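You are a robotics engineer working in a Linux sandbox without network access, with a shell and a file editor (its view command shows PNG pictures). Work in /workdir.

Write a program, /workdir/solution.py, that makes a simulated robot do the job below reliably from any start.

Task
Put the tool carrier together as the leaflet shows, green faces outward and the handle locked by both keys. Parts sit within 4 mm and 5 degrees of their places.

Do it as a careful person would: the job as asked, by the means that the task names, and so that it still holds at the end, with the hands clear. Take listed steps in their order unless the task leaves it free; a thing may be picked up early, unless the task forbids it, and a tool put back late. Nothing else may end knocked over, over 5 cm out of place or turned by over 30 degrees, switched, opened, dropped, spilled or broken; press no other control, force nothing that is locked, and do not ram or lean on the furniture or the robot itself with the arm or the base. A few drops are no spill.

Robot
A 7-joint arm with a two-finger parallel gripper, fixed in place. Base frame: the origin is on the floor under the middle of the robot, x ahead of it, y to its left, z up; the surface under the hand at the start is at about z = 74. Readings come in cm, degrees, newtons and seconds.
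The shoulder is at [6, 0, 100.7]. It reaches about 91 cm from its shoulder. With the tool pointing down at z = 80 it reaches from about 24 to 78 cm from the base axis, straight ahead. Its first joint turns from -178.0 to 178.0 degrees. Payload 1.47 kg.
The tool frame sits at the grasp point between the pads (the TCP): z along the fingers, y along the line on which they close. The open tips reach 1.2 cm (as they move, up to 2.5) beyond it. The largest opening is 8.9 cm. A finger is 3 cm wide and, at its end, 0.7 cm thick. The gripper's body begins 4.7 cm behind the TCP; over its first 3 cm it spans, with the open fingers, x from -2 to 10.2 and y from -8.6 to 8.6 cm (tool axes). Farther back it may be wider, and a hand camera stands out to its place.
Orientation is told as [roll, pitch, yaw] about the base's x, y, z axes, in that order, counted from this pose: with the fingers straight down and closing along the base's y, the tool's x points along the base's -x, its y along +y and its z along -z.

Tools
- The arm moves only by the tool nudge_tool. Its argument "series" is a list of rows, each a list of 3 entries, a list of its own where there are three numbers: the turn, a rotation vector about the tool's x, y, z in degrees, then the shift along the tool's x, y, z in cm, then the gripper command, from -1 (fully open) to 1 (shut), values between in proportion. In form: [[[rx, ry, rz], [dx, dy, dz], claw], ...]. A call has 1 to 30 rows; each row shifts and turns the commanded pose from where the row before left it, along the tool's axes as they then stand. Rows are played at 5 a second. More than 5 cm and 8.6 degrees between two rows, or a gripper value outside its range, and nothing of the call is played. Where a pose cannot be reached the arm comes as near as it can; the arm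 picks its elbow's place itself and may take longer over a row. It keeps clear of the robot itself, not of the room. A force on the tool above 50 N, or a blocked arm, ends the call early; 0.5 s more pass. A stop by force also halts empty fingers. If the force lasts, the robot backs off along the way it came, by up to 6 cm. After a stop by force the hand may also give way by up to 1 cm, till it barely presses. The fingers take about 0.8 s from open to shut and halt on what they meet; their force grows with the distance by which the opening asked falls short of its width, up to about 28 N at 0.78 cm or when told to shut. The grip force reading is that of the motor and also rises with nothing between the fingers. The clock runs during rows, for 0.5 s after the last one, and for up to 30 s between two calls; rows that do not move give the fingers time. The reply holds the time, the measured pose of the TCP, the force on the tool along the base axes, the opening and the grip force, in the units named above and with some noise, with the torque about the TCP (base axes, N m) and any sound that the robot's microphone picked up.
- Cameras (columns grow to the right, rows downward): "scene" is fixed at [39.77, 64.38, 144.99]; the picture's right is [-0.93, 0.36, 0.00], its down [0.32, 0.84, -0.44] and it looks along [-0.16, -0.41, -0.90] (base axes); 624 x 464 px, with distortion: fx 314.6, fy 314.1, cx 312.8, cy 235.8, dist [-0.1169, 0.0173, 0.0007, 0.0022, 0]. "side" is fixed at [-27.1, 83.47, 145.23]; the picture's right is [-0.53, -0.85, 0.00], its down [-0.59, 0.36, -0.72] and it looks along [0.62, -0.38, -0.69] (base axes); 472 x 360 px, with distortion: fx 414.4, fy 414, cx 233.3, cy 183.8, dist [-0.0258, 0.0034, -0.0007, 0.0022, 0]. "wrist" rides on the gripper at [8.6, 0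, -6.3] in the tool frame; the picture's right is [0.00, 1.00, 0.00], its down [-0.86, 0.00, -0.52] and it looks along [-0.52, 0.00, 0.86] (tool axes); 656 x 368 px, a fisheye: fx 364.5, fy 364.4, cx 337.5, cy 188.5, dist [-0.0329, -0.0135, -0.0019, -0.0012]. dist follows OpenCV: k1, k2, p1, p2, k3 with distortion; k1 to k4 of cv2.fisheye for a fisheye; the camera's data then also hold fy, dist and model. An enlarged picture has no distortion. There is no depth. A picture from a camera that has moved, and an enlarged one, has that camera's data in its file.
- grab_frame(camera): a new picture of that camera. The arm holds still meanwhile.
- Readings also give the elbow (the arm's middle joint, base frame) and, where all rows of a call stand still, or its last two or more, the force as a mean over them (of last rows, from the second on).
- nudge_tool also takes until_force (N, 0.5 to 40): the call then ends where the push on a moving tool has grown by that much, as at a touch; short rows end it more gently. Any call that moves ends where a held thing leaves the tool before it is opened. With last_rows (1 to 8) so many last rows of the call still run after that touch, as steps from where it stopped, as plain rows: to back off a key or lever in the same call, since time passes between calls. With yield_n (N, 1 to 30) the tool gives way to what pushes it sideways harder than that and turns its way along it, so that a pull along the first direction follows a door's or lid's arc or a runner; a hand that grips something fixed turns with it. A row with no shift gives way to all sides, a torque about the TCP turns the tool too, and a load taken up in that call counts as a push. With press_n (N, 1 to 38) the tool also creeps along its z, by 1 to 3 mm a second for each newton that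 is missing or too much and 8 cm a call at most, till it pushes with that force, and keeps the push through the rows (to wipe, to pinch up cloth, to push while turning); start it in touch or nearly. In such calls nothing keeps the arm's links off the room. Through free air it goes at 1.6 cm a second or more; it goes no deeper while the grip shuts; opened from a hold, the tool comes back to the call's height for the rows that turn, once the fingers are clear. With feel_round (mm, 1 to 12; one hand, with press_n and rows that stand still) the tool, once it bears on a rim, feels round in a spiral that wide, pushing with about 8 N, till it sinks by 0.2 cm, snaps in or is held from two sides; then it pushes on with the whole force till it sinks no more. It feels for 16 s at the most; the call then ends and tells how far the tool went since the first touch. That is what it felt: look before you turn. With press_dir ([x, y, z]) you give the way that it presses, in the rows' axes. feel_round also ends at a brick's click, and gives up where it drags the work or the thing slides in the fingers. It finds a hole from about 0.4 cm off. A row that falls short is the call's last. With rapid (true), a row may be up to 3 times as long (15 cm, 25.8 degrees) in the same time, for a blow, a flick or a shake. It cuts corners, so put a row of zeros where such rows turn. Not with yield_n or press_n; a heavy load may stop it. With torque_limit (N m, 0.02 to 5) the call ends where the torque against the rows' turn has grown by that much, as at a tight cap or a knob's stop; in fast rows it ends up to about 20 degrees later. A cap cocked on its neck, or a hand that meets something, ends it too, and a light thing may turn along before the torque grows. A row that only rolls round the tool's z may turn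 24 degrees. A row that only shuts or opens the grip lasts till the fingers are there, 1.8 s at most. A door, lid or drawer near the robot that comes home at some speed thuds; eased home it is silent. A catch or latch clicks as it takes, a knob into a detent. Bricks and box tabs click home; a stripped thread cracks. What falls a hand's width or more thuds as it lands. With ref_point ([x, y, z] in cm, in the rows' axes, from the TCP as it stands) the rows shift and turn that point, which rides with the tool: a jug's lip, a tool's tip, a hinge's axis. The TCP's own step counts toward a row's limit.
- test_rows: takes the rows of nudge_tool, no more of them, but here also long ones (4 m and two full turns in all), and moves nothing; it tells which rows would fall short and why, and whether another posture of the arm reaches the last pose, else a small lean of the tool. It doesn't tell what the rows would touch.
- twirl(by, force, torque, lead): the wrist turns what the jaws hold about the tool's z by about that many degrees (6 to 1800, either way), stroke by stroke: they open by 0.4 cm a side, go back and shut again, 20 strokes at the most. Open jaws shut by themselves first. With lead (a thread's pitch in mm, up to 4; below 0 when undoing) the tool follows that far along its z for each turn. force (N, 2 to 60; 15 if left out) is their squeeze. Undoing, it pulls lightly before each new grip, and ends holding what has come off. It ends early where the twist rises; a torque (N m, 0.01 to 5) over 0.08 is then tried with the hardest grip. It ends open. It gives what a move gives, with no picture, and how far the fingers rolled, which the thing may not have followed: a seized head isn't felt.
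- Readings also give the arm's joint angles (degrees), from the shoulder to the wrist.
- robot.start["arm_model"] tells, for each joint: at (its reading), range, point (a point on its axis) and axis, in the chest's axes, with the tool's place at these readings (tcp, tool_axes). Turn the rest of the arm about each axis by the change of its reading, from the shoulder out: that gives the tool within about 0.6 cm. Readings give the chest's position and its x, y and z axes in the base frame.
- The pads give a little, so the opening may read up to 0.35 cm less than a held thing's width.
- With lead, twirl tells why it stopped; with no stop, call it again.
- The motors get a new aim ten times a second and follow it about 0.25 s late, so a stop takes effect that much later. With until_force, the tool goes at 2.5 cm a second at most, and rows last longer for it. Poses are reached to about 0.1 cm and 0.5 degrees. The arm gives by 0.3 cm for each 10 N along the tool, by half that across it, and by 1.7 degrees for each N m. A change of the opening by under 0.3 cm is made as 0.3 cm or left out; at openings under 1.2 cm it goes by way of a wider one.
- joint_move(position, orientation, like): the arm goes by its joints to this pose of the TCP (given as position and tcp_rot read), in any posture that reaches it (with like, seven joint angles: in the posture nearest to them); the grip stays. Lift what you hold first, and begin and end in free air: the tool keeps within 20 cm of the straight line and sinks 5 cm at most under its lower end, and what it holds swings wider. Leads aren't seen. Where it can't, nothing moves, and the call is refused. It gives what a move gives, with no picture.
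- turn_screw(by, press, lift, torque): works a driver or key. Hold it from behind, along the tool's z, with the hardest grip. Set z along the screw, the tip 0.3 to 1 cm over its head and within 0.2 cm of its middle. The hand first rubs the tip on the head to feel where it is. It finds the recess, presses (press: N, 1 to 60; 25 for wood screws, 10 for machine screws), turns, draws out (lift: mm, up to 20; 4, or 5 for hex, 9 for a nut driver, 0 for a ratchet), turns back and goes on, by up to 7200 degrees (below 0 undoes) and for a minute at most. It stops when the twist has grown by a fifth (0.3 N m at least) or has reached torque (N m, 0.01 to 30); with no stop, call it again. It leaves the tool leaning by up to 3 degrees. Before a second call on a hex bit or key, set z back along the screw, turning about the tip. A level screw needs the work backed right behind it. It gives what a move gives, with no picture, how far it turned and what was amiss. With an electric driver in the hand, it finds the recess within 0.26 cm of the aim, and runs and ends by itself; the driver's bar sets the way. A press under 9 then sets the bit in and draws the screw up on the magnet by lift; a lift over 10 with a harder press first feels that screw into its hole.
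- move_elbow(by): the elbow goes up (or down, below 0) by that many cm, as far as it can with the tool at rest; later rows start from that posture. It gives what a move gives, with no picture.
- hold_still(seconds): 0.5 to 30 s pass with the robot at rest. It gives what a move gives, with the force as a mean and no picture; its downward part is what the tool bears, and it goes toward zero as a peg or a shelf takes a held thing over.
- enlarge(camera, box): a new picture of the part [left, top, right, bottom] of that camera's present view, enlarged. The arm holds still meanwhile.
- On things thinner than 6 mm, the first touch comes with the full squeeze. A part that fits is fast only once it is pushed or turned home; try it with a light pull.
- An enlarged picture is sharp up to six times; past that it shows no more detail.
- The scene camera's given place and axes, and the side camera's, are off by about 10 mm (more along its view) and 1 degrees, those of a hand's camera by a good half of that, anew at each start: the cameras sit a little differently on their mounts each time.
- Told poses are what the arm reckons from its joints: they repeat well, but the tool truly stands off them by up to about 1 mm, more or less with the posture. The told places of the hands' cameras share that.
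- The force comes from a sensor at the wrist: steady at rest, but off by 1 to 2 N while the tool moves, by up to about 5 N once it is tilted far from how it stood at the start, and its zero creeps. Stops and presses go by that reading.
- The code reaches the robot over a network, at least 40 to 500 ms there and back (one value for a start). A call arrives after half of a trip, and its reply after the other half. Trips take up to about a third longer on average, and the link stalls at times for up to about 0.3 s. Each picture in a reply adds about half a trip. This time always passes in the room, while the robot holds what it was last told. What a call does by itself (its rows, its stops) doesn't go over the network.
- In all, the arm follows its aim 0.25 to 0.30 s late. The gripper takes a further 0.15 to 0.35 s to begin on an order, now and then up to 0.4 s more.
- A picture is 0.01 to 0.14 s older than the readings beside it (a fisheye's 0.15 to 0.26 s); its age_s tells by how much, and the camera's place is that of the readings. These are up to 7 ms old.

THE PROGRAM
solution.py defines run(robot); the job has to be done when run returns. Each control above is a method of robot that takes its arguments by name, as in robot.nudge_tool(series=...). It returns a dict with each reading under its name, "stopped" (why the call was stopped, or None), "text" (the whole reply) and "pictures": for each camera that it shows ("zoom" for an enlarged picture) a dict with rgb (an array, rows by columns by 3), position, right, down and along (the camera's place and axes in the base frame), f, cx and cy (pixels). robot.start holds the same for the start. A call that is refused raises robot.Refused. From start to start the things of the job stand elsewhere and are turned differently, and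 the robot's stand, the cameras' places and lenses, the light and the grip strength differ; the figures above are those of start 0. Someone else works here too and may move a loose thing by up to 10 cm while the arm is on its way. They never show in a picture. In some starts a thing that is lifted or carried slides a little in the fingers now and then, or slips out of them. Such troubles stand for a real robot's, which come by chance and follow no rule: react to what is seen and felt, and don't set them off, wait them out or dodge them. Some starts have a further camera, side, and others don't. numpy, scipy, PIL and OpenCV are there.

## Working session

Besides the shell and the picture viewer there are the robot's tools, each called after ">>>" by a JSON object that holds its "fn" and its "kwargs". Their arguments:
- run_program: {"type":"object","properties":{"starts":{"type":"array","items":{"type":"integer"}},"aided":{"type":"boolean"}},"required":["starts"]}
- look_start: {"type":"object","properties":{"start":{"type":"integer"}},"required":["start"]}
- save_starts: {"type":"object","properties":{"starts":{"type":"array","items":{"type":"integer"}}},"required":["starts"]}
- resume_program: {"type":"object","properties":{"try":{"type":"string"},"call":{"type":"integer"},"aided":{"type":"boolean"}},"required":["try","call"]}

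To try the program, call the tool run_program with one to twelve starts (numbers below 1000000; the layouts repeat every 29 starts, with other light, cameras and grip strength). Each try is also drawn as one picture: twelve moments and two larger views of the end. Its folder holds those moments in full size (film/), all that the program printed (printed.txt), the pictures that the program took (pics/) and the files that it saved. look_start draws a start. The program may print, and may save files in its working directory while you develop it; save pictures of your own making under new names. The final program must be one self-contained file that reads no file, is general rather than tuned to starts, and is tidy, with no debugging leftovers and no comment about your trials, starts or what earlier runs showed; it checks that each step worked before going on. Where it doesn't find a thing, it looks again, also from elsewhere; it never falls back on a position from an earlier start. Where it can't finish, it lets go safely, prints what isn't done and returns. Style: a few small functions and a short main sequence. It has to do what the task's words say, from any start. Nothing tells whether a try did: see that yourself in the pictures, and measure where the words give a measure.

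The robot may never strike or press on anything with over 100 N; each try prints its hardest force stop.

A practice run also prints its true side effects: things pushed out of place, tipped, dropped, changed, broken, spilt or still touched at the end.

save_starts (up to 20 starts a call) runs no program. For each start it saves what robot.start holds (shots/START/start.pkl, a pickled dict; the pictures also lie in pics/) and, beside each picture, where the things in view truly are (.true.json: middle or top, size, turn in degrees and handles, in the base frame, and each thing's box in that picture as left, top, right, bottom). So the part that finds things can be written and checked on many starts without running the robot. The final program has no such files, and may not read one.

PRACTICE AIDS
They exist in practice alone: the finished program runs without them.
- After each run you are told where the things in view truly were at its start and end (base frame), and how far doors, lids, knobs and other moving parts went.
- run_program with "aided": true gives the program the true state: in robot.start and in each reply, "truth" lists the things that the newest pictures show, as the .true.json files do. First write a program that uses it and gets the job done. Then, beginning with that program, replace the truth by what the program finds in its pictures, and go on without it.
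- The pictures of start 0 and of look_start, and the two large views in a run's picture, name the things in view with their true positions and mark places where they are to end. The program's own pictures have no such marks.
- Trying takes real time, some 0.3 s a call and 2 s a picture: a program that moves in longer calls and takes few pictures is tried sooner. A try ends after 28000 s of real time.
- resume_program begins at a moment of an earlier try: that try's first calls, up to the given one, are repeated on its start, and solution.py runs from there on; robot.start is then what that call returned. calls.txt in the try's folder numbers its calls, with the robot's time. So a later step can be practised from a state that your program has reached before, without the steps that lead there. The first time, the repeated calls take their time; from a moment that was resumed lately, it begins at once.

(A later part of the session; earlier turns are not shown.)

```bash
cd /workdir; cat src/40_see.py
```

```text
# ---------------------------------------------------------------- seeing

ON_TABLE = np.array([1, 1, 0.02, 0.05, 0.05, 5.0])
HALF_VIEW = 29.0
CELL = 0.4
GRID = np.stack(np.meshgrid(np.arange(288) * CELL - 20, np.arange(400) * CELL - 60, indexing="ij"), -1)


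def ramp(x, low, high):
    return np.clip((x - low) / (high - low), 0, 1)


def sample(image, pixels):
    """The image's values at the pixels; 0 outside of it."""
    flat = pixels.reshape(-1, 2).astype(np.float32)
    grid = np.resize(flat, (len(flat) // 1024 + 1, 1024, 2))
    values = cv2.remap(image, grid, None, cv2.INTER_LINEAR).reshape(-1, *image.shape[2:])
    return values[:len(flat)].reshape(*pixels.shape[:-1], *image.shape[2:])


class View:
    """A wrist picture with the camera's pose."""

    def __init__(self, picture, opening, mount):
        self.rgb, self.focus = picture["rgb"], picture["f"]
        self.centre = np.array([picture["cx"], picture["cy"]])
        axes = Rotation.from_matrix(np.stack([picture[k] for k in ("right", "down", "along")], 1))
        self.told = shift(*picture["position"]) @ turn(*axes.as_rotvec(degrees=True))
        self.tool = self.told @ inv(CAMERA)
        self.opening = opening
        rays = (np.indices(self.rgb.shape[:2])[::-1].transpose(1, 2, 0) - self.centre) / self.focus
        self.framed = abs(unit(rays)[..., 1] * np.arctan(norm(rays, axis=2))) < np.radians(HALF_VIEW)
        self.smooth = cv2.GaussianBlur(np.sqrt(self.rgb.astype(np.float32)), (0, 0), 0.7)
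        self.set_mount(mount)
        self.colours = self.colour_maps()

    def set_mount(self, mount):
        self.pose = self.told @ mount
        self.clear = self.framed.astype(np.float32)
        self.blank(gripper(round(self.opening, 1)).pieces[:8], self.tool, 0.1)

    def blank(self, pieces, pose, margin):
        """Leaves out what these convex pieces cover."""
        for piece in pieces:
            grown = piece + margin * np.sign(piece - piece.mean(0))
            outline = np.clip(self.pixels(apply(pose, grown)), -5000, 5000).astype(np.int32)
            cv2.fillConvexPoly(self.clear, cv2.convexHull(outline), 0)

    def pixels(self, points):
        seen = apply(inv(self.pose), points)
        return seen[..., :2] / np.maximum(seen[..., 2:], 0.1) * self.focus + self.centre

    def colour_maps(self):
        """How much each pixel looks like wood, green paint, red wood, dark wood, or any colour but grey."""
        r, g, b = np.log(self.smooth.transpose(2, 0, 1) ** 2 + 4)
        red, yellow = r - g, g - b
        grey = (np.hypot(red, yellow) < 0.25) & (self.clear > 0)
        if grey.mean() > 0.05:
            red, yellow = red - np.median(red[grey]), yellow - np.median(yellow[grey])
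        tint = ramp(np.hypot(red, yellow), 0.15, 0.33)
        hue = np.degrees(np.arctan2(yellow, red))
        wood = ramp(hue, 42, 52) * ramp(hue, 115, 100)
        green = ramp(hue % 360, 100, 115) * ramp(hue % 360, 230, 200)
        return np.dstack([wood, green, ramp(hue, 58, 48) * ramp(hue, 10, 25), ramp(hue, 58, 48) * ramp(hue, -40, -20),
                          np.ones_like(hue)]) * tint[..., None]

    def unhidden(self, points, parts):
        """Which points lie in the picture, behind neither a finger nor a part."""
        pixels = self.pixels(points)
        shown = (sample(self.clear, pixels) > 0.99) & (abs(pixels - 327.5).max(1) < 322)
        for part in parts:
            outline = self.pixels(apply(part.pose, part.shape.corners))
            near = shown & (pixels > outline.min(0)).all(1) & (pixels < outline.max(0)).all(1)
            if near.any():
                back = inv(part.pose)
                shown[near] = ~part.shape.hides(apply(back, points[near]), apply(back, self.pose[:3, 3]))
        return shown


class Trace:
    """The edges that a part should show in a view, and the contrast found across them."""

    def __init__(self, part, view, others, reach):
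        rows = part.shape.edges[::int(np.clip(norm(part.middle() - view.pose[:3, 3]) / 9, 1, 4))]
        sight = unit(apply(inv(part.pose), view.pose[:3, 3]) - rows[:, 0])
        facing = np.einsum("nkj,nj->nk", rows[:, 2:], sight)
        rim = facing.prod(1) < 0
        flatness = abs((rows[:, 2] * rows[:, 3]).sum(1))
        keep = (facing.max(1) > 0) & (rim | (flatness < 0.75)) & (norm(np.cross(rows[:, 1], sight), axis=1) > 0.25)
        keep[keep] = view.unhidden(apply(part.pose, rows[keep, 0]), [part] + [p for p in others if p is not part])
        rows, sight, self.rim, sharp = rows[keep], sight[keep], rim[keep], flatness[keep] < 0.5
        self.count = len(rows)
        if not self.count:
            return
        out = unit(np.cross(rows[:, 1], sight))
        out *= np.sign((out * (rows[:, 2] + rows[:, 3])).sum(1, keepdims=True) + 1e-9)
        cut = abs(np.einsum("nkj,nj->nk", rows[:, 2:], out)).min(1) * part.shape.bevel * self.rim * sharp
        points = rows[:, 0] - cut[:, None] * out
        self.pixels = view.pixels(apply(part.pose, points))
        way = unit(view.pixels(apply(part.pose, points + 0.01 * rows[:, 1])) - self.pixels)
        across = way[:, ::-1] * [1, -1]
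        self.part, self.view, self.points = part, view, apply(part.pose, points)
        seen = apply(inv(view.pose), self.points)
        self.scale = view.focus / seen[:, 2]
        pull = np.c_[across, -(across * seen[:, :2]).sum(1) / seen[:, 2]] * self.scale[:, None]
        self.pull = pull @ view.pose[:3, :3].T
        self.reach = np.maximum(reach * self.scale, 2.5)
        self.offsets = np.arange(-np.ceil(self.reach.max()) - 2, np.ceil(self.reach.max()) + 2.1)
        strip = self.pixels[:, None] + across[:, None] * self.offsets[:, None]
        slope = np.gradient(sum(sample(view.smooth, strip + k * way[:, None]) for k in (-2, 0, 2)) / 3, axis=1)
        self.contrast = norm(slope - 0.55 * slope.mean(2, keepdims=True), axis=2)
        self.contrast *= abs(strip - 327.5).max(2) < 324

    def slopes(self, frame):
        """How many pixels each edge point moves as the part shifts and turns in this frame."""
        pull = self.pull @ frame[:3, :3]
        return np.c_[pull, np.radians(np.cross(apply(inv(frame), self.points), pull))]

    def support(self, frame, moves):
        """For each small move of the part, how much contrast its edges would lie on."""
        wide = ndimage.maximum_filter1d(self.contrast, 1 + 2 * int(np.median(self.reach) / 12 + 0.5), axis=1)
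        index = np.clip(np.rint(self.slopes(frame) @ moves.T - self.offsets[0]), 0, len(self.offsets) - 1).astype(int)
        return (0.5 + 0.5 * self.rim) @ np.take_along_axis(ramp(wide, 0.05, 0.4), index, 1)

    def nearest(self):
        """Distance in pixels to the likeliest edge in the picture, and its weight."""
        before, here, after = self.contrast[:, :-2], self.contrast[:, 1:-1], self.contrast[:, 2:]
        far = abs(self.offsets[1:-1]) / self.reach[:, None]
        score = np.minimum(here, 0.8) * np.exp(-1.4 * far ** 2) * ((here >= before) & (here > after) & (far <= 1))
        best = np.arange(self.count), score.argmax(1)
        bend = np.minimum(before[best] - 2 * here[best] + after[best], -1e-6)
        offset = self.offsets[1:-1][best[1]] + np.clip(0.5 * (before[best] - after[best]) / bend, -0.5, 0.5)
        return offset, ramp(here[best], 0.06, 0.3) * (score[best] > 0) * (0.4 + 0.6 * self.rim)


def traces(part, views, others, reach):
    return [t for t in (Trace(part, view, others, reach) for view in views) if t.count > 5]


def displace(parts, frame, move):
    for part in parts:
        part.pose = frame @ twist(move) @ inv(frame) @ part.pose


def snap(parts, frame, spans, views, others):
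    """Moves parts together to the best of a grid of poses; spans gives the range of each freedom of the frame."""
    moves = np.array(list(product(*[np.linspace(-s, s, 17) if s else [0] for s in spans])))
    reach = max(spans[:3]) + np.radians(max(spans[3:])) * parts[0].shape.size.max() / 2
    support = sum(t.support(frame, moves) for part in parts for t in traces(part, views, others, reach))
    displace(parts, frame, moves[np.argmax(support - 1e-6 * norm(moves, axis=1))])


def weights(trace, offset, weight):
    noise = 0.4 + 0.025 * trace.scale
    return weight / (1 + (offset / np.maximum(trace.reach / 4, noise)) ** 2) / noise ** 2 / 10


def settle(groups, views, others, reaches=(0.3, 0.18, 0.12)):
    """Fits poses to the edges nearby. A group holds parts that move as one, a frame, and the slack in that frame."""
    slack = np.concatenate([group[2] for group in groups])
    moved = np.zeros(len(slack))
    for reach in reaches:
        found = [(np.hstack([t.slopes(frame) * (part in parts) for parts, frame, _ in groups]), t, *t.nearest())
                 for part in {p for group in groups for p in group[0]} for t in traces(part, views, others, reach)]
        move = np.zeros(len(slack))
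        for _ in range(4):
            stiffness, force = np.diag(slack ** -2.0), -moved / slack ** 2
            for slopes, trace, offset, weight in found:
                weighted = slopes.T * weights(trace, offset - slopes @ move, weight)
                stiffness, force = stiffness + weighted @ slopes, force + weighted @ offset
            move = np.linalg.solve(stiffness, force)
        moved += move
        for (parts, frame, _), v in zip(groups, move.reshape(-1, 6)):
            displace(parts, frame, v)


def edge_hits(part, views, others):
    """How many of the part's edge points lie on an edge in the pictures, and how many should."""
    hits, total = 0.0, 30.0
    for trace in traces(part, views, others, 0.2):
        offset, weight = trace.nearest()
        hits += weight[abs(offset) < 0.8 + 0.05 * trace.scale].sum()
        total += (0.4 + 0.6 * trace.rim).sum()
    return hits, total


def likeness(part, views, others):
    """From 0 to 1: how well the pictures show the part's edges and colours at its pose."""
    points, hues = apply(part.pose, part.shape.skin[:, 0]), []
    for view in views:
        shown = view.unhidden(points, [part] + [p for p in others if p is not part])
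        colours = sample(view.colours, view.pixels(points[shown]))
        hues += list(colours[np.arange(shown.sum()), part.shape.skin_colours[shown]])
    return np.divide(*edge_hits(part, views, others)) * min(1.0, 1.5 * np.mean(hues + [0.0]))


@lru_cache(24)
def top_map(views, height):
    """Seen from above at this height: where all views show which colour, their lines, and how many see it."""
    points = np.dstack([GRID, np.full(GRID.shape[:2], TABLE + height)]).astype(np.float32)
    colours, lines, count = np.zeros((*GRID.shape[:2], 5), np.float32), 0, 0
    least = np.full((2, *GRID.shape[:2]), 2, np.float32)
    for view in views:
        pixels = view.pixels(points)
        shown = sample(view.clear, pixels) > 0.99
        here = sample(view.colours, pixels) * shown[..., None]
        along_x, along_y = np.gradient(sample(view.smooth, pixels), axis=(0, 1))
        doubled = -((along_x + 1j * along_y) ** 2).sum(2)
        lines = lines + shown * doubled / (abs(doubled) + 0.5)
        colours, count = colours + here, count + shown
        tint = np.where(shown, here[..., 4], 2)
        least = np.minimum(least, [tint, np.maximum(least[0], tint)])
    filled = np.where(count > 2, 0.6 * least[0] + 0.4 * least[1], np.where(count > 0, least[0], 0.5))
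    return filled[..., None] * colours / np.maximum(colours[..., 4:], 0.5), lines / np.maximum(count, 2), count


def stencils(shape, rest, views):
    """Pairs of a map from above and of weighted points that should lie on it where the shape is."""
    steps = np.arange(-36, 37) * CELL
    for height in (0.7, 5.5, 10.5):
        points = np.stack(np.meshgrid(steps, steps, [height], indexing="ij"), -1).reshape(-1, 3)
        cut = shape.distances(apply(inv(rest), points)).min(1) < 0
        if cut.sum() > 20:
            ring = abs(ndimage.distance_transform_edt(~cut.reshape(len(steps), -1)).ravel() * CELL - 1.1) < 0.5
            colours = top_map(views, height)[0]
            tinted = np.minimum(colours[..., sorted(set(shape.colours))].sum(2), colours[..., 4])
            yield tinted, points, 0.2 * (cut / cut.sum() - ring / ring.sum())
    points, ways = apply(rest, shape.edges[::4, 0]), shape.edges[::4, 1] @ rest[:3, :3].T
    heights = points[:, 2].round(1)
    weights = (abs(ways[:, 2]) < 0.1) * np.where(heights > 0.1, 1, 0.5)
    for height in sorted(set(heights), key=lambda h: -weights[heights == h].sum())[:4]:
        yield (top_map(views, height)[1], points,
               weights * (heights == height) / weights.sum() * (ways[:, 0] - 1j * ways[:, 1]) ** 2)


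def likely_poses(shape, rest, views, allowed):
    """The poses on the table at which the shape matches the maps from above, the best first."""
    yaws = np.arange(0, 360 if shape in LOPSIDED else 180, 3)
    size = GRID.shape[:2]
    sheets = [(fft.fft2(image.astype(np.complex64)), points[weights != 0], weights[weights != 0])
              for image, points, weights in stencils(shape, rest, views)]
    scores = []
    for yaw in yaws:
        total = 0
        for spectrum, points, weights in sheets:
            kernel = np.zeros(size, np.complex64)
            phase = np.exp(-2j * np.radians(yaw)) if np.iscomplexobj(weights) else 1
            np.add.at(kernel, tuple(np.rint(-apply(turn(z=yaw), points)[:, :2] / CELL).astype(int).T), weights * phase)
            total = total + spectrum * fft.fft2(kernel)
        scores.append(fft.ifft2(total).real * allowed)
    scores = np.array(scores)
    peaks = np.argwhere((scores == ndimage.maximum_filter(scores, 5, mode="wrap")) & (scores > 0.4 * scores.max()))
    peaks = sorted(peaks, key=lambda p: -scores[tuple(p)])[:200]
    return [shift(*GRID[i, j], TABLE) @ turn(z=yaws[k]) @ rest for k, i, j in peaks]


def facing_views(part, views, count=5):
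    """The views that show most of the part, nearest their middle."""
    points = part.cloud()[::10]
    return sorted(views, key=lambda v: norm(v.pixels(part.middle()) - v.centre) / v.focus
                  - 2 * v.unhidden(points, []).mean())[:count]


def detect(name, shape, count, views, known, allowed, rest=np.eye(4)):
    """Up to count parts of this shape that the views show, apart from the known ones."""
    rated, sure = [], []
    for pose in likely_poses(shape, rest, views, allowed):
        part = Part(name, shape, pose)
        if len(sure) == count or len(rated) > 10 * count or any(overlap(part, other, 0.15) for other in known + sure):
            continue
        near = facing_views(part, views)
        snap([part], pose @ inv(rest), [0.8, 0.8, 0, 0, 0, 50 / shape.size[0]], near, known + sure)
        settle([([part], pose @ inv(rest), ON_TABLE)], near, known + sure)
        rated.append((likeness(part, near, known + sure), part))
        if rated[-1][0] > 0.72 and not any(overlap(part, other) for other in known + sure):
            sure.append(part)
    found = []
    for score, part in sorted(rated, key=lambda r: -r[0]):
        if score > 0.55 and len(found) < count and not any(overlap(part, other) for other in known + found):
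            found.append(part)
    note("detect", name, [round(r[0], 2) for r in rated])
    return found


def overlap(a, b, share=0.03):
    inside = b.shape.distances(apply(inv(b.pose), a.cloud())).min(1) < -0.05
    return inside.mean() > share or norm(a.middle() - b.middle()) < 1.5


def matched_rays(views):
    """Pairs of views, and of directions in their cameras, that show the same spot."""
    sift, spots, pairs = cv2.SIFT_create(1500, contrastThreshold=0.02), [], []
    for view in views:
        mask = cv2.erode(view.clear.astype(np.uint8), np.ones((41, 41), np.uint8))
        points, marks = sift.detectAndCompute(cv2.cvtColor(view.rgb, cv2.COLOR_RGB2GRAY), mask)
        pixels = np.reshape([p.pt for p in points], (-1, 2)) - 0.25
        spots.append((unit(np.c_[(pixels - view.centre) / view.focus, np.ones(len(pixels))]), marks))
    for (i, (a, marks_a)), (j, (b, marks_b)) in combinations(enumerate(spots), 2):
        if len(a) > 2 and len(b) > 2 and 5 < norm(views[i].pose[:3, 3] - views[j].pose[:3, 3]) < 55:
            pairs += [(i, j, a[m.queryIdx], b[m.trainIdx]) for m, second in cv2.BFMatcher().knnMatch(marks_a, marks_b, 2)
                      if m.distance < 0.7 * second.distance]
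    return [np.array(column) for column in zip(*pairs)]


def triangulate(views, mount, i, j, a, b):
    """The spots where matched rays meet, and by what angle they miss each other."""
    poses = np.array([view.told @ mount for view in views])
    a, b = np.einsum("nij,nj->ni", poses[i, :3, :3], a), np.einsum("nij,nj->ni", poses[j, :3, :3], b)
    base, normal = poses[j, :3, 3] - poses[i, :3, 3], np.cross(a, b)
    depth = (np.cross(base, b) * normal).sum(1) / (normal ** 2).sum(1)
    miss = (base * normal).sum(1) / np.hypot(norm(np.cross(base, a), axis=1), norm(np.cross(base, b), axis=1))
    return poses[i, :3, 3] + depth[:, None] * a, np.degrees(miss)


def mount_from_spots(views):
    """How the camera sits on the hand, from spots seen twice; also those spots."""
    rays, mount = matched_rays(views), np.zeros(6)
    for scale in (1.0, 0.3, 0.08):
        def misses(v):
            return np.r_[triangulate(views, twist(v), *rays)[1], 0.05 * v]
        mount = least_squares(misses, mount, loss="cauchy", f_scale=scale).x
    spots, miss = triangulate(views, twist(mount), *rays)
    return twist(mount), spots[abs(miss) < 0.12]


def mount_from_edges(views, parts, mount):
    """Refines the camera's seat together with the poses of the parts on the table."""
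    for reach in (0.3, 0.2, 0.15, 0.12):
        size = 6 + 6 * len(parts)
        stiffness, force = np.diag(np.r_[[4.0] * 6, np.tile(ON_TABLE ** -2.0 * [1, 1, 100, 100, 100, 1], len(parts))]), np.zeros(size)
        for k, part in enumerate(parts):
            index = np.r_[:6, 6 + 6 * k:12 + 6 * k]
            for trace in traces(part, views, parts, reach):
                offset, weight = trace.nearest()
                slopes = np.c_[-trace.slopes(trace.view.pose), trace.slopes(part.pose)]
                weighted = slopes.T * weights(trace, offset, weight)
                stiffness[np.ix_(index, index)] += weighted @ slopes
                force[index] += weighted @ offset
        moves = np.linalg.solve(stiffness, force).reshape(-1, 6)
        mount = mount @ twist(moves[0])
        for view in views:
            view.set_mount(mount)
        for part, move in zip(parts, moves[1:]):
            part.pose = part.pose @ twist(move)
    return mount


def surroundings(views, parts, spots):
    """Points on the things that are not of the kit, and how far each cell lies inside the bare table."""
    seen, tinted = 0, 0
    for view in views:
        for part in parts:
            view.blank(part.shape.pieces, part.pose, 0.4)
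        pixels = view.pixels(np.dstack([GRID, np.full(GRID.shape[:2], TABLE)]))
        shown = sample(view.clear, pixels) > 0.99
        seen, tinted = seen + shown, tinted + shown * sample(view.colours[..., 4], pixels)
    top_map.cache_clear()
    colours, _, count = top_map(views, 1.4)
    low = ndimage.binary_opening((colours[..., 4] > 0.6) & (count > 1), np.ones((2, 2)))
    low = GRID[low & ~ndimage.binary_erosion(low, iterations=2) & (norm(GRID - SHOULDER[:2], axis=2) < 85)]
    low = thinned(np.c_[low, np.full(len(low), TABLE + 2.0)], 0.8)
    spots = thinned(spots[(spots[:, 2] > TABLE + 3) & (spots[:, 2] < TABLE + 32)], 0.7)
    spots = spots[cKDTree(clouds(parts)).query(spots)[0] > 2]
    spots = spots[cKDTree(spots).query(spots, 3)[0][:, 2] < 6]
    spread = np.array([(x, y, z) for x, y in ((2, 0), (-2, 0), (0, 2), (0, -2)) for z in range(2, -30, -2)])
    tall = (spots[:, None] + spread).reshape(-1, 3)
    tall = thinned(tall[tall[:, 2] > TABLE], 2.0)
    bare = (tinted < 0.4 * seen) & (distance_map(tall) > 4) | (distance_map(clouds(parts)) < 1.5)
    bare = ndimage.binary_closing(bare, np.ones((3, 3)))
    return np.vstack([low, tall]), ndimage.distance_transform_edt(bare & (norm(GRID - SHOULDER[:2], axis=2) > 24)) * CELL


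def thinned(points, spacing):
    return points[np.unique(np.floor(points / spacing), axis=0, return_index=True)[1]]


def survey(views):
    """The camera's seat, the kit's parts, the other things and the bare table, from views all over it."""
    mount, spots = mount_from_spots(views)
    for view in views:
        view.set_mount(mount)
    radius, parts = norm(GRID - SHOULDER[:2], axis=2), []
    allowed = (top_map(views, 0.7)[2] > 1) & (radius > 24) & (radius < 88)
    for name, (shape, count) in KIT.items():
        parts += detect(name, shape, count, views, parts, allowed)
    mount = mount_from_edges(views, parts, mount)
    return (mount, parts, *surroundings(views, parts, spots))


def unpacked(parts):
    """The parts, with the stand and what it holds told apart."""
    names = {DIVIDER: "divider", KEY: "key", STAND: "stand"}
    return [p for p in parts if p.shape is not FULL_STAND] + [
        Part(names[shape], shape, p.pose @ seat) for p in parts if p.shape is FULL_STAND
        for shape, seat in IN_STAND + [(STAND, np.eye(4))]]
```

```bash
cd /workdir; cat src/50_plan.py; cat src/hooks_dev.py
```

```text
# ---------------------------------------------------------------- planning

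ROOM = 0.3
SAME, REVERSED = turn(), turn(z=180)

# The leaflet's steps: the part, and its place in the carrier's frame.
STEPS = ([("end", shift(9.3 * s) @ turn(z=90 * s)) for s in (-1, 1)]
         + [("slat", shift(0, y, 1.2)) for y in (0, -3.05, 3.05)]
         + [("side", shift(0, -5.235)), ("side", shift(0, 5.235) @ REVERSED)]
         + [("divider", shift(x, 0, 2.6) @ turn(z=90)) for x in (-3.4, 3.4)]
         + [("bit holder", shift(0, 0, 5.2)), ("handle bar", shift(0, 0, 11.7))]
         + [("key", shift(x, 0, 10.65) @ turn(z=90)) for x in (-10.47, 10.47)])

# Per shape: its thickness, the height of the finger tips on it, and the offsets and pitches to choose from.
GRIPS = {END: (1.4, 11.0, [0], [0, 10, 20, 30, 40, -10, -20]),
         SLAT: (3.0, 0.3, [-3.35], [-4]),
         SIDE: (1.2, 3.6, [0, 1, -1, 5.5, -5.5], [10, 0, 20, 30, -10]),
         DIVIDER: (0.8, 1.65, [-2.0, -2.4, 2.0, 2.4], [25, 30, 35, -25, -30]),
         HOLDER: (2.4, 0.25, [-0.8, -0.5, -1.2], [10, 5, 15, 20]),
         BAR: (1.8, 0.25, [-11.7], [20, 10, 30, 40, 0]),
         KEY: (0.8, 4.5, [0], [0, 8, -8])}
SLIDE = 23.6


def grips(shape, tips=None):
    """Rows of a cost and a tool pose in the part's frame."""
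    width, low, offsets, pitches = GRIPS[shape]
    for offset, pitch, flip in product(offsets, pitches, (SAME, REVERSED)):
        height = (tips or low) + 1.55 * abs(np.sin(np.radians(pitch)))
        yield (0.02 * abs(offset - offsets[0]) + 0.004 * abs(pitch - pitches[0]),
               shift(z=height) @ flip @ DOWN @ shift(offset) @ turn(y=pitch) @ shift(z=-tip_depth(width)))


def clearance(solid, pose, points):
    near = points[abs(points - apply(pose, solid.middle)).max(1) < solid.size.max() / 2 + 6]
    return solid.distances(apply(inv(pose), near)).min(initial=5.0)


def hand_room(tool, width, points):
    """How far the hand and the wrist stay from the points."""
    wrist = norm(points - wrist_joint(tool), axis=1).min(initial=11.0) - 6
    return min(wrist, clearance(gripper(round(width, 1)), tool, points))


def strain(tool, width, points, wanted):
    """0 for a tool pose with all the room it wants; 10 or more for one that will not do."""
    spare = spare_reach(tool)
    if spare < 0.4 or abs(polar(tool)[3]) > 166:
        return 20.0
    room = hand_room(tool, width, points)
    return 10.0 * (room < 0.08) + max(0, 1 - room / wanted) + 0.3 * max(0, 1 - spare / 4)


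def leaned(tool, angle):
    return tool @ shift(z=1) @ turn(x=angle) @ shift(z=-1)


def best_grip(part, place, points, tips=None):
    """The cost, grip, opening, lean and turn of the place that suit both ends of a move best."""
    width, options = GRIPS[part.shape][0], []
    for cost, grip in grips(part.shape, tips):
        leans = (0, 4, -4, 8, -8) if spare_reach(part.pose @ grip) < 1 else (0,)
        taking = min((strain(leaned(part.pose @ grip, lean), width + extra, points, 2.0) + 0.1 * (2 - extra)
                      + 0.05 * abs(lean), width + extra, lean) for extra in (2.0, 0.9) for lean in leans)
        for flip in (SAME,) if part.shape in LOPSIDED or taking[0] > 10 else (SAME, REVERSED):
            putting = strain(place @ flip @ grip, width + 0.5, points, 0.7)
            if part.shape is BAR:
                start = place @ flip @ shift(SLIDE * np.sign(grip[0, 3])) @ grip
                putting += strain(start, width, points, 4.0)
            options.append((cost + taking[0] + putting, grip, *taking[1:], flip))
    return min(options, key=lambda option: option[0])


def within_reach(tool):
    """The pose, drawn towards the shoulder as far as the arm needs it."""
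    inward = shift(*0.5 * unit((SHOULDER - tool[:3, 3]) * [1, 1, 0]))
    while spare_reach(tool) < 0.4 and polar(tool)[1] > 45:
        tool = inward @ tool
    return tool


def route(start, goal, width, points, held=None):
    """Legs that go up, round and down, as low as is safe."""
    options = []
    for rise in range(0, 30, 3):
        height = max(start[2, 3], goal[2, 3]) + rise
        a, b = (within_reach(shift(z=height - T[2, 3]) @ T) for T in (start, goal))
        legs = [line(start, a), sweep(a, b), line(b, goal)]
        room = min(hand_room(tool, width, points) for tool in legs[1])
        if held:
            room = min([room] + [clearance(held.shape, tool @ inv(start) @ held.pose, points) for tool in legs[1]])
        options.append((min(room, 1.5) - 0.01 * rise, legs))
        if room > 1.5:
            break
    return max(options, key=lambda option: option[0])[1]


def distance_map(points):
    """How far each cell of the table lies from the nearest point."""
    cells = np.rint((points[:, :2] - GRID[0, 0]) / CELL).astype(int)
    free = np.ones(GRID.shape[:2], bool)
    free[tuple(cells[((cells >= 0) & (cells < free.shape)).all(1)].T)] = False
    return ndimage.distance_transform_edt(free) * CELL


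def table_spots(length, width):
    """Poses all over the table in front of the arm, and the cells that a rectangle covers at each."""
    poses = np.array([around(bearing, radius, TABLE) @ turn(z=yaw) for radius in np.arange(32, 64, 1.5)
                      for bearing in np.arange(-50, 95, 85 / radius) for yaw in range(0, 180, 10)])
    area = np.array(list(product(np.linspace(-0.5, 0.5, 13) * length, np.linspace(-0.5, 0.5, 8) * width, [0], [1])))
    cells = np.rint(((poses[:, :2] @ area.T).transpose(0, 2, 1) - GRID[0, 0]) / CELL).astype(np.int16)
    return poses, (cells[..., 0], cells[..., 1])


def clouds(parts, *more):
    return np.vstack([part.cloud() for part in parts] + list(more))


def end_order(site, parts, clutter):
    """The cost of the best way to stand the ends up at the site, which end goes first, and the site turned to suit."""
    options = []
    for ends, flip in product(permutations([p for p in parts if p.shape is END]), (SAME, REVERSED)):
        rest = [p for p in parts if p.shape is not END]
        first, second = (end.at(site @ flip @ place) for end, (_, place) in zip(ends, STEPS))
        cost = 10 * (clearance(END, first.pose, ends[1].cloud()) < 1)
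        cost += best_grip(ends[0], first.pose, clouds(rest + [ends[1]], clutter))[0]
        cost += best_grip(ends[1], second.pose, clouds(rest + [first], clutter))[0]
        options.append((cost, ends[0], site @ flip))
    return min(options, key=lambda option: option[0])


def later_cost(site, parts, clutter):
    """How awkward the remaining parts are to fetch once the ends stand at the site."""
    ends = [Part("end", END, site @ place) for _, place in STEPS[:2]]
    cost = 0
    for part in parts:
        places = [place for name, place in STEPS if name == part.name]
        if places and part.shape is not END:
            others = [p for p in parts if p is not part and p.shape is not END and ORDER[p.name] >= ORDER[part.name]]
            cost += min(best_grip(part, site @ place, clouds(ends + others, clutter))[0] for place in places[:1])
    return cost


ORDER = {name: k for k, (name, _) in enumerate(STEPS + [("stand", None)])}


def in_the_way(site, parts):
    """The small parts that lie where the carrier is to stand."""
    return [p for p in parts if p.shape in (SLAT, HOLDER)
            and (abs(apply(inv(site), p.cloud())[:, :2]) < [12.2, 7.6]).all(1).any()]


def choose_site(parts, clutter, bare):
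    """Where to build: on bare table, with room round it and for the bar, and few parts to clear away."""
    poses, cells = table_spots(22.8, 13.6)
    fixed = distance_map(clouds([p for p in parts if p.shape not in (END, SLAT, HOLDER)]))[cells].min(1)
    edge = bare[cells].min(1)
    cost = 100.0 * (np.minimum(fixed, edge) < 1.2) + 2 * ramp(fixed, 6, 1) + 1.5 * ramp(edge, 5, 1)
    for part in parts:
        if part.shape in (SLAT, HOLDER):
            apart = distance_map(part.cloud())[cells].min(1)
            cost += np.where(apart < 1.2, 2.0, ramp(apart, 4, 1))
    outward = poses[:, :2, 3] - SHOULDER[:2]
    cost += 0.03 * abs(norm(outward, axis=1) - 48) + 4 * ramp(abs((unit(outward) * poses[:, :2, 0]).sum(1)), 0.4, 1)
    options = []
    for k in np.argsort(cost)[:3000]:
        if len(options) > 7 or options and cost[k] + 5 > min(option[0] for option in options):
            break
        if all(gap(poses[k], option[1])[0] + gap(poses[k], option[1])[1] / 5 > 5 for option in options):
            left = [p for p in parts if p not in in_the_way(poses[k], parts)]
            options.append((cost[k] + later_cost(poses[k], left, clutter), poses[k], left))
            note("site", cost[k], options[-1][0], poses[k][:2, 3], heading(poses[k][:, 0]), len(parts) - len(left))
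    ranked = [(total, *end_order(site, left, clutter)) for total, site, left in sorted(options, key=lambda o: o[0])[:3]]
    note("ends", [(round(r[0], 1), round(r[1], 1)) for r in ranked])
    return min(ranked, key=lambda r: r[0] + r[1])[2:]


def choose_parking(part, site, parts, clutter, bare):
    """A free spot for a part that is in the way."""
    poses, cells = table_spots(*part.shape.size[:2])
    others = [p for p in parts if p is not part]
    carrier = apply(site, np.array(list(product(range(-12, 13), range(-7, 8), range(0, 16, 3))), float))
    room = np.minimum(distance_map(clouds(others, carrier)), bare - 1)[cells].min(1)
    cost = 10 * ramp(room, 5, 0) + 0.04 * norm(poses[:, :3, 3] - part.middle(), axis=1)
    points = clouds(others, clutter, carrier)
    return min(poses[np.argsort(cost)[:12]], key=lambda pose: min(
        strain(pose @ grip, GRIPS[part.shape][0] + 2, points, 2.0) for _, grip in grips(part.shape)))


import pickle, time, traceback, os
SHAPES = dict(END=END, SLAT=SLAT, SIDE=SIDE, DIVIDER=DIVIDER, HOLDER=HOLDER, BAR=BAR, KEY=KEY, STAND=STAND)
class Counted:
    def __init__(s, robot): s.r, s.calls, s.pics, s.start, s.log, s.Refused = robot, 0, 0, robot.start, [], robot.Refused
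    def __getattr__(s, k):
        def f(**a):
            rep = getattr(s.r, k)(**a); s.calls += 1
            s.log.append((k, a, {x: y for x, y in rep.items() if x != 'pictures'}))
            if rep.get('truth'): s.truth = rep['truth']
            if rep.get('stopped'): note('   STOP', s.calls, rep['stopped'][:60])
            elif 'sound' in rep['text'] or 'hear' in rep['text']: note('   SOUND', s.calls, rep['text'][-200:])
            return rep
        return f
def dump(bench):
    ix = lambda p: None if p is None else bench.parts.index(p)
    return dict(mount=bench.mount, parts=[(p.name, [k for k, v in SHAPES.items() if v is p.shape][0], p.pose) for p in bench.parts],
                built=[ix(p) for p in bench.built], site=bench.site, held=ix(bench.held), in_hand=bench.in_hand,
                first=ix(getattr(bench, 'first', None)), width=bench.arm.width, calls=bench.arm.robot.calls)
def load(bench, d):
    bench.parts = [Part(n, SHAPES[k], T) for n, k, T in d['parts']]
    bench.built = [bench.parts[k] for k in d['built']]
    for k in ('held', 'first'): setattr(bench, k, None if d[k] is None else bench.parts[d[k]])
    for k in ('mount', 'site', 'in_hand', 'clutter', 'bare'): setattr(bench, k, d.get(k))
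    bench.arm.width = d['width']; bench.arm.robot.calls = d['calls'] - 1
N = [0]
def snapshot(bench, what):
    v = bench.last; N[0] += 1
    LOG[-1] += ' #%d' % N[0]
    if what == 'measure' and hasattr(bench.arm.robot, 'truth'):
        h = bench.held; t = min(bench.arm.robot.truth, key=lambda t: norm(h.middle() - t['centre']))
        c = h.cloud()
        note('   truth', t['name'], t['centre'] - h.middle(), 'tilt', t['tilt'], 'z', np.array(t['foot_top_z']) - [c[:, 2].min(), c[:, 2].max()])
    open('log.txt', 'w').write('\n'.join(LOG) + '\n')
    pickle.dump(dict(dump(bench), jpg=cv2.imencode('.png', v.rgb)[1], f=v.focus, c=v.centre, told=v.told, opening=v.opening), open('snap%03d.pkl' % N[0], 'wb'))
def save(bench, k):
    pickle.dump(dict(dump(bench), clutter=bench.clutter, bare=bench.bare), open('state%s.pkl' % k, 'wb'))
    note('== state', k, 'call', bench.arm.robot.calls, 'cpu', round(time.process_time()))
def run(robot):
    bench = Bench(Counted(robot))
    try:
        if RESUME:
            load(bench, pickle.load(open('/workdir/runs/%s/state%d.pkl' % RESUME, 'rb'))); bench.arm.raise_elbow()
        else:
            look_round(bench); clear_site(bench); save(bench, 0)
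        for step in range(len(bench.built), UNTIL):
            do_step(bench, step); save(bench, step + 1)
    except Exception:
        note(traceback.format_exc()[-700:]); print(LOG[-1][-150:])
    open('log.txt', 'w').write('\n'.join(LOG) + '\n')
    pickle.dump(bench.arm.robot.log, open('calls.pkl', 'wb'))
```

```bash
cd /workdir; cat src/60_work.py
```

```text
# ---------------------------------------------------------------- handling

TOUR = ([(bearing, 69, 0, 31) for bearing in range(100, -60, -22)] + [(b, 46, -90, 14) for b in (-35, 0, 35, 70)]
        + [(b, 50, 90, 14) for b in (75, 45, 15, -15)])
AS_TAKEN = np.array([0.08, 0.05, 0.03, 0.1, 0.25, 0.1])
SLID = np.array([0.5, 0.05, 0.5, 0.1, 3.0, 0.1])
IN_SLOT = np.array([0.1, 0.1, 0.03, 1.0, 0.3, 0.5])
PLAY = {END: [0.3, 0.3, 0.02, 0.2, 0.05, 2], SLAT: [0.2, 0.2, 0.02, 0.1, 0.1, 1], SIDE: [0.2, 0.2, 0.1, 0.4, 0.4, 1],
        DIVIDER: [0.1, 0.1, 0.1, 0.4, 0.4, 1], HOLDER: [0.1, 0.2, 0.1, 0.4, 0.4, 1], BAR: [0.3, 0.1, 0.05, 0.4, 0.2, 0.5],
        KEY: [0.1, 0.1, 0.2, 1, 1, 2]}
AS_ONE = np.array([0.3, 0.3, 0.05, 0.05, 0.05, 0.6])


class Bench:
    """The arm, and what is known of the things on the table."""

    def __init__(self, robot):
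        self.arm = Arm(robot)
        self.mount = np.eye(4)
        self.parts, self.built = [], []
        self.clutter, self.bare, self.site = np.zeros((0, 3)), None, None
        self.held, self.in_hand = None, None

    def points(self, without=None):
        return clouds([p for p in self.parts if p not in (self.held, without)], self.clutter)

    def moved(self, stopped):
        """Lets the held part follow the hand; a stop is a trouble."""
        if self.held:
            self.held.pose = self.arm.pose @ self.in_hand
        if stopped:
            raise Trouble(stopped)

    def travel(self, goal, width=None):
        legs = route(self.arm.pose, goal, self.arm.opening, self.points(), self.held)
        poses = [pose for leg in legs for pose in leg + [leg[-1]] * 2]
        self.moved(self.arm.play(poses, width, rest=0))
        if gap(self.arm.pose, goal)[0] > 2:
            raise Trouble("the arm did not get there")

    def view(self, width=380):
        self.last = View(self.arm.picture(width), self.arm.opening, self.mount)
        return self.last

    def view_of(self, spot, roll, pitch, height):
        self.travel(within_reach(aimed(spot, roll, pitch, height)))
        self.arm.raise_elbow()
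        return self.view(460)


def look_round(bench):
    """Tours the table with the wrist camera and finds the kit."""
    bench.moved(bench.arm.go(shift(z=113 - bench.arm.pose[2, 3]) @ bench.arm.pose))
    views = [bench.view_of(around(bearing, radius, TABLE)[:3, 3], roll, pitch, 47) for bearing, radius, roll, pitch in TOUR]
    bench.mount, parts, bench.clutter, bench.bare = survey(tuple(views))
    bench.parts = unpacked(parts)
    note("mount", untwist(bench.mount), len(bench.parts))


def sight(bench, part):
    """Measures a part from where the hand is; tells whether it is there."""
    views, before = [bench.view()], part.pose
    if part.shape in (DIVIDER, KEY) and part not in bench.built:
        stand = [p for p in bench.parts if p.shape in (STAND, DIVIDER, KEY) and p not in bench.built]
        settle([(stand, part.pose, AS_ONE), ([part], part.pose, IN_SLOT)], views, bench.parts)
    else:
        settle([([part], part.pose, ON_TABLE)], views, bench.parts)
    score = likeness(part, views, bench.parts)
    note("  sight", part.name, score, untwist(inv(before) @ part.pose))
    snapshot(bench, "sight")
    return score > 0.5


def pick(bench, part, place, tips=None):
    """Takes a part so that it can go to this place; gives the turn of the place that suits the grip."""
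    arm, thickness = bench.arm, GRIPS[part.shape][0]
    cost, grip, width, lean, flip = best_grip(part, place, bench.points(part), tips)
    note("pick", part.name, cost, grip[:3, 3], np.degrees(np.arcsin(grip[2, 0])), width, lean, polar(part.pose @ grip))
    depth = part.shape.corners[:, 2].max() - (tips or GRIPS[part.shape][1])
    bench.travel(within_reach(shift(z=depth + 5) @ leaned(part.pose @ grip, lean)), width)
    if not sight(bench, part):
        raise Trouble(f"the {part.name} is not where it was")
    tool = leaned(part.pose @ grip, lean)
    bench.moved(arm.go(shift(z=depth + 0.5) @ tool))
    bench.moved(arm.go(tool, 0.5, until_force=6))
    arm.jaws(0)
    note("  grip", arm.opening, arm.force, untwist(inv(tool) @ arm.pose))
    if abs(arm.opening - thickness + 0.1) > 0.35:
        arm.jaws(width)
        raise Trouble(f"the {part.name} is not in the fingers")
    bench.held = part
    bench.in_hand = twist(untwist(inv(arm.pose) @ part.pose @ grip) * [1, 0, 1, 0, 1, 0]) @ inv(grip)
    bench.moved(arm.go(within_reach(shift(z=2.5) @ arm.pose), 0.7))
    return flip


def measure(bench):
    """Measures how the held part sits in the fingers, and where the carrier stands as seen from here."""
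    part, views = bench.held, [bench.view()]
    fingers = bench.arm.pose @ shift(z=1.5)
    before, carrier = bench.in_hand, [p for p in bench.built if p is not part]
    others = [p for p in bench.parts if p is not part]
    slid = part.at(part.pose)
    snap([slid], fingers, [1.0, 0, 1.0, 0, 8, 0], views, others)
    settle([([slid], fingers, SLID)], views, others)
    settle([([part], fingers, AS_TAKEN)], views, others)
    hits = [edge_hits(p, views, others)[0] for p in (part, slid)]
    note("   slid?", np.array(hits), untwist(inv(fingers) @ slid.pose @ inv(part.pose) @ fingers))
    if hits[1] > 1.05 * hits[0] + 5:
        part.pose = slid.pose
    ref = carrier[0].pose if carrier else np.eye(4)
    if carrier:
        settle([(carrier, bench.site, AS_ONE)], views, bench.parts)
    bench.in_hand = inv(bench.arm.pose) @ part.pose
    note("  measure", likeness(part, views, bench.parts), untwist(shift(z=-1.5) @ bench.in_hand @ inv(before) @ shift(z=1.5)),
         "carrier", untwist(inv(bench.site) @ carrier[0].pose @ inv(ref) @ bench.site) if carrier else "")
    snapshot(bench, "measure")


def bring(bench, pose, step=3.5, **guard):
    """Moves the held part to a pose."""
    bench.moved(bench.arm.go(pose @ inv(bench.in_hand), step, **guard))


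def wriggle(bench, pose, sway):
    """Sways the held part across its way while easing it on towards the pose."""
    arm, start = bench.arm, bench.arm.pose
    way = unit(pose[:3, 3] - bench.held.pose[:3, 3])
    first, second = np.delete(pose[:3, :3].T, abs(way @ pose[:3, :3]).argmax(), 0)
    moves = [0.35 * t * way + sway * (np.sin(6 * np.pi * t) * first + 0.5 * np.sin(4 * np.pi * t) * second)
             for t in np.arange(1, 25) / 24]
    arm.play([shift(*move) @ start for move in moves], until_force=9)
    bench.moved(None)
    note("  wriggle", untwist(inv(pose) @ bench.held.pose), arm.force)


def lower(bench, pose, step=0.15, sways=(0.12, 0.22)):
    """Moves the held part to a pose, wriggling it where it catches; gives how far it fell short."""
    for sway in (*sways, None):
        bench.arm.go(pose @ inv(bench.in_hand), step, until_force=3)
        bench.moved(None)
        short = gap(pose, bench.held.pose)[0]
        note("  lower", untwist(inv(pose) @ bench.held.pose), bench.arm.force)
        if short < 0.25 or sway is None:
            return short
        wriggle(bench, pose, sway)


def let_go(bench, rise):
    arm, part = bench.arm, bench.held
    arm.jaws(GRIPS[part.shape][0] + 0.6)
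    bench.held = None
    bench.moved(arm.go(shift(z=2) @ arm.pose, 0.7, rest=0))
    bench.moved(arm.go(within_reach(shift(z=rise) @ arm.pose), 1.5))


def set_down(bench, place):
    """Stands the held part on the table."""
    bench.travel(shift(z=2.5) @ place @ inv(bench.in_hand))
    measure(bench)
    bring(bench, shift(z=1.0) @ place, 0.8)
    bring(bench, shift(z=0.4) @ place)
    if lower(bench, shift(z=-0.08) @ place, sways=()) > 0.35:
        raise Trouble(f"the {bench.held.name} did not come down on the table")
    bench.held.pose = place
    let_go(bench, 3)


def inspect(bench):
    """Measures each part of the carrier from two sides."""
    spot = bench.site[:3, 3] + [0, 0, 5]
    views = [bench.view_of(spot, roll, pitch, 31) for roll, pitch in ((-35, 10), (35, 28))]
    before = [p.pose for p in bench.built]
    settle([([p], p.pose, PLAY[p.shape]) for p in bench.built], views, bench.parts)
    frame = carrier_frame(bench)
    for p, b, (_, place) in zip(bench.built, before, STEPS):
        off = untwist(inv(place) @ inv(frame) @ p.pose)
        if abs(off[5]) > 90:
            off = untwist(inv(place) @ inv(frame) @ p.pose @ REVERSED)
        note("  inspect", p.name, likeness(p, views, bench.parts), "moved", untwist(inv(b) @ p.pose), "off", off)
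    snapshot(bench, "inspect")


# ---------------------------------------------------------------- the steps

def spanning(a, b, height):
    """The level frame midway between two points whose x axis runs from the first to the second."""
    return shift(*(a + b)[:2] / 2, height) @ turn(z=heading(b - a))


def carrier_frame(bench):
    if len(bench.built) < 2:
        return bench.built[0].pose @ inv(STEPS[0][1]) if bench.built else bench.site
    first, second = bench.built[:2]
    return spanning(first.point(), second.point(), first.pose[2, 3])


def seat(bench, step):
    """Where a step's part belongs, going by the parts that are to hold it."""
    (name, place), built = STEPS[step], bench.built
    x, y, z = place[:3, 3]
    height = carrier_frame(bench)[2, 3] + z if built else TABLE
    if name == "side":
        return spanning(built[0].point(-y, 0, 3.2), built[1].point(y, 0, 3.2), height) @ (SAME if y < 0 else REVERSED)
    if name == "divider":
        return spanning(built[5].point(x, 0, 6.4), built[6].point(-x, 0, 6.4), height)
    if name == "bit holder":
        return spanning(built[7].point(z=3.5), built[8].point(z=3.5), height)
    if name == "handle bar":
        return spanning(built[0].point(z=12.8), built[1].point(z=12.8), height)
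    if name == "key":
        bar = built[10]
        sign = np.sign(bar.pose[:3, 0] @ carrier_frame(bench)[:3, 0])
        return shift(*bar.point(sign * x, 0, 2.2)[:2], height) @ turn(z=heading(bar.pose[:, 0]) + 90)
    return carrier_frame(bench) @ place


def loose(bench, name):
    parts = [p for p in bench.parts if p.name == name and p not in bench.built]
    if not parts:
        raise Trouble(f"no {name} was found")
    return parts


def easiest(bench, step, tips=None):
    return min(loose(bench, STEPS[step][0]), key=lambda p: best_grip(p, seat(bench, step), bench.points(p), tips)[0])


def clear_site(bench):
    bench.first, bench.site = choose_site(bench.parts, bench.clutter, bench.bare)
    for part in in_the_way(bench.site, bench.parts):
        place = choose_parking(part, bench.site, bench.parts, bench.clutter, bench.bare)
        set_down(bench, place @ pick(bench, part, place))


def stand_end(bench, step):
    part = bench.first if step == 0 else loose(bench, "end")[0]
    place = seat(bench, step) @ shift(y=-ROOM * step)
    pick(bench, part, place)
    set_down(bench, place)
    bench.built.append(part)


def push_slats(bench):
    """Pushes the outer slats in until the sides have room beside them."""
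    arm = bench.arm
    for _ in range(3):
        frame = carrier_frame(bench)
        edges = [apply(inv(frame), slat.cloud())[:, 1] for slat in bench.built[2:5]]
        note("push_slats", np.min(edges), np.max(edges))
        sides = [side for side in (-1, 1) if np.max(side * np.array(edges)) > 4.68]
        if not sides:
            return
        for side in sides:
            options = [frame @ shift(0, 6.6 * side, 2.1 + tip_depth(0)) @ flip @ DOWN @ shift(x)
                       for flip in (SAME, REVERSED) for x in (0, -1, -2, -3)]
            tool = min(options, key=lambda T: strain(T, 0, bench.points(), 1.0)
                       + strain(shift(*-1.4 * side * frame[:3, 1]) @ T, 0, clouds(bench.built[:2]), 1.0))
            bench.travel(shift(z=8) @ tool, 0)
            bench.moved(arm.go(tool, 0.5, until_force=5))
            arm.go(shift(*-1.33 * side * frame[:3, 1]) @ tool, 0.15, until_force=5)
            bench.moved(arm.play(line(arm.pose, tool, 0.7) + line(tool, shift(z=8) @ tool)))
        inspect(bench)
    raise Trouble("the slats do not lie close together")


def true_end(bench):
    """Shifts the second end until it stands square with the first and at the right distance."""
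    first, second = bench.built[:2]
    for _ in range(3):
        place = first.pose @ inv(STEPS[0][1]) @ STEPS[1][1]
        off = untwist(inv(place) @ second.pose)
        note("true_end", off)
        if abs(off[0]) < 0.12 and abs(off[1]) + 0.09 * abs(off[5]) < 0.12:
            return
        arm = bench.arm
        _, grip, width, _, _ = best_grip(second, place, bench.points(second))
        bench.travel(shift(z=5) @ second.pose @ grip, width)
        bench.moved(arm.go(shift(z=1) @ second.pose @ grip, 1.5))
        bench.moved(arm.go(second.pose @ grip, 0.5))
        arm.jaws(0)
        bench.held, bench.in_hand = second, inv(grip)
        bench.in_hand = twist(untwist(inv(arm.pose) @ second.pose @ grip) * [1, 0, 1, 0, 1, 0]) @ inv(grip)
        bring(bench, shift(z=0.15) @ place, 0.1)
        lower(bench, shift(z=-0.05) @ place, sways=())
        second.pose = place
        let_go(bench, 3)
        inspect(bench)
    raise Trouble("the ends do not stand square")


# Per part: the heights above its seat at which it is measured on the way down, the last just clear of what guides it.
STAGES = {"slat": (16.0, 2.2), "side": (9.0, 3.5), "divider": (6.0, 4.15), "bit holder": (3.0, 1.0), "key": (6.5, 3.6)}


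def drop_in(bench, step):
    """Lowers a slat, side, divider, bit holder or key into its seat."""
    name = STEPS[step][0]
    beside = name == "slat" and step > 2
    tips, above = (0.75, 0.8) if beside else (None, 0.0)
    part = easiest(bench, step, tips)
    flip = pick(bench, part, shift(z=above) @ seat(bench, step), tips)
    high, low = STAGES[name]
    bench.travel(shift(z=high) @ seat(bench, step) @ flip @ inv(bench.in_hand))
    measure(bench)
    bring(bench, shift(z=high - 0.5) @ seat(bench, step) @ flip)
    bring(bench, shift(z=low + 0.8) @ seat(bench, step) @ flip, 0.5, until_force=4)
    measure(bench)
    place = seat(bench, step) @ flip
    bring(bench, shift(z=low + 0.4) @ place)
    bring(bench, shift(z=low) @ place)
    short = lower(bench, shift(z=above or -0.06) @ place, 0.15 if low > 2 else 0.08)
    if short > 0.3:
        measure(bench)
        raise Trouble(f"the {name} did not go in")
    part.pose = place
    let_go(bench, 12 if name != "key" else 2)
    bench.built.append(part)


def thread_bar(bench, step):
    part = easiest(bench, step)
    flip = pick(bench, part, seat(bench, step))
    back = np.sign(inv(bench.in_hand)[0, 3])

    def drawn(distance):
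        return seat(bench, step) @ flip @ shift(back * distance)

    bench.travel(drawn(SLIDE + 1) @ inv(bench.in_hand))
    measure(bench)
    bring(bench, drawn(23.1))
    for distance in (21.0, 4.6):
        if lower(bench, drawn(distance), 0.2 if distance > 20 else 0.5) > 0.5:
            raise Trouble("the handle bar did not go in")
    measure(bench)
    bring(bench, drawn(4.5))
    if lower(bench, drawn(0), 0.2) > 0.3:
        raise Trouble("the handle bar did not go through")
    part.pose = drawn(0)
    let_go(bench, 4)
    bench.built.append(part)


def do_step(bench, step):
    name = STEPS[step][0]
    if name == "end":
        stand_end(bench, step)
    elif name == "handle bar":
        thread_bar(bench, step)
    else:
        if step == 5:
            push_slats(bench)
            true_end(bench)
        drop_in(bench, step)
    inspect(bench)
```

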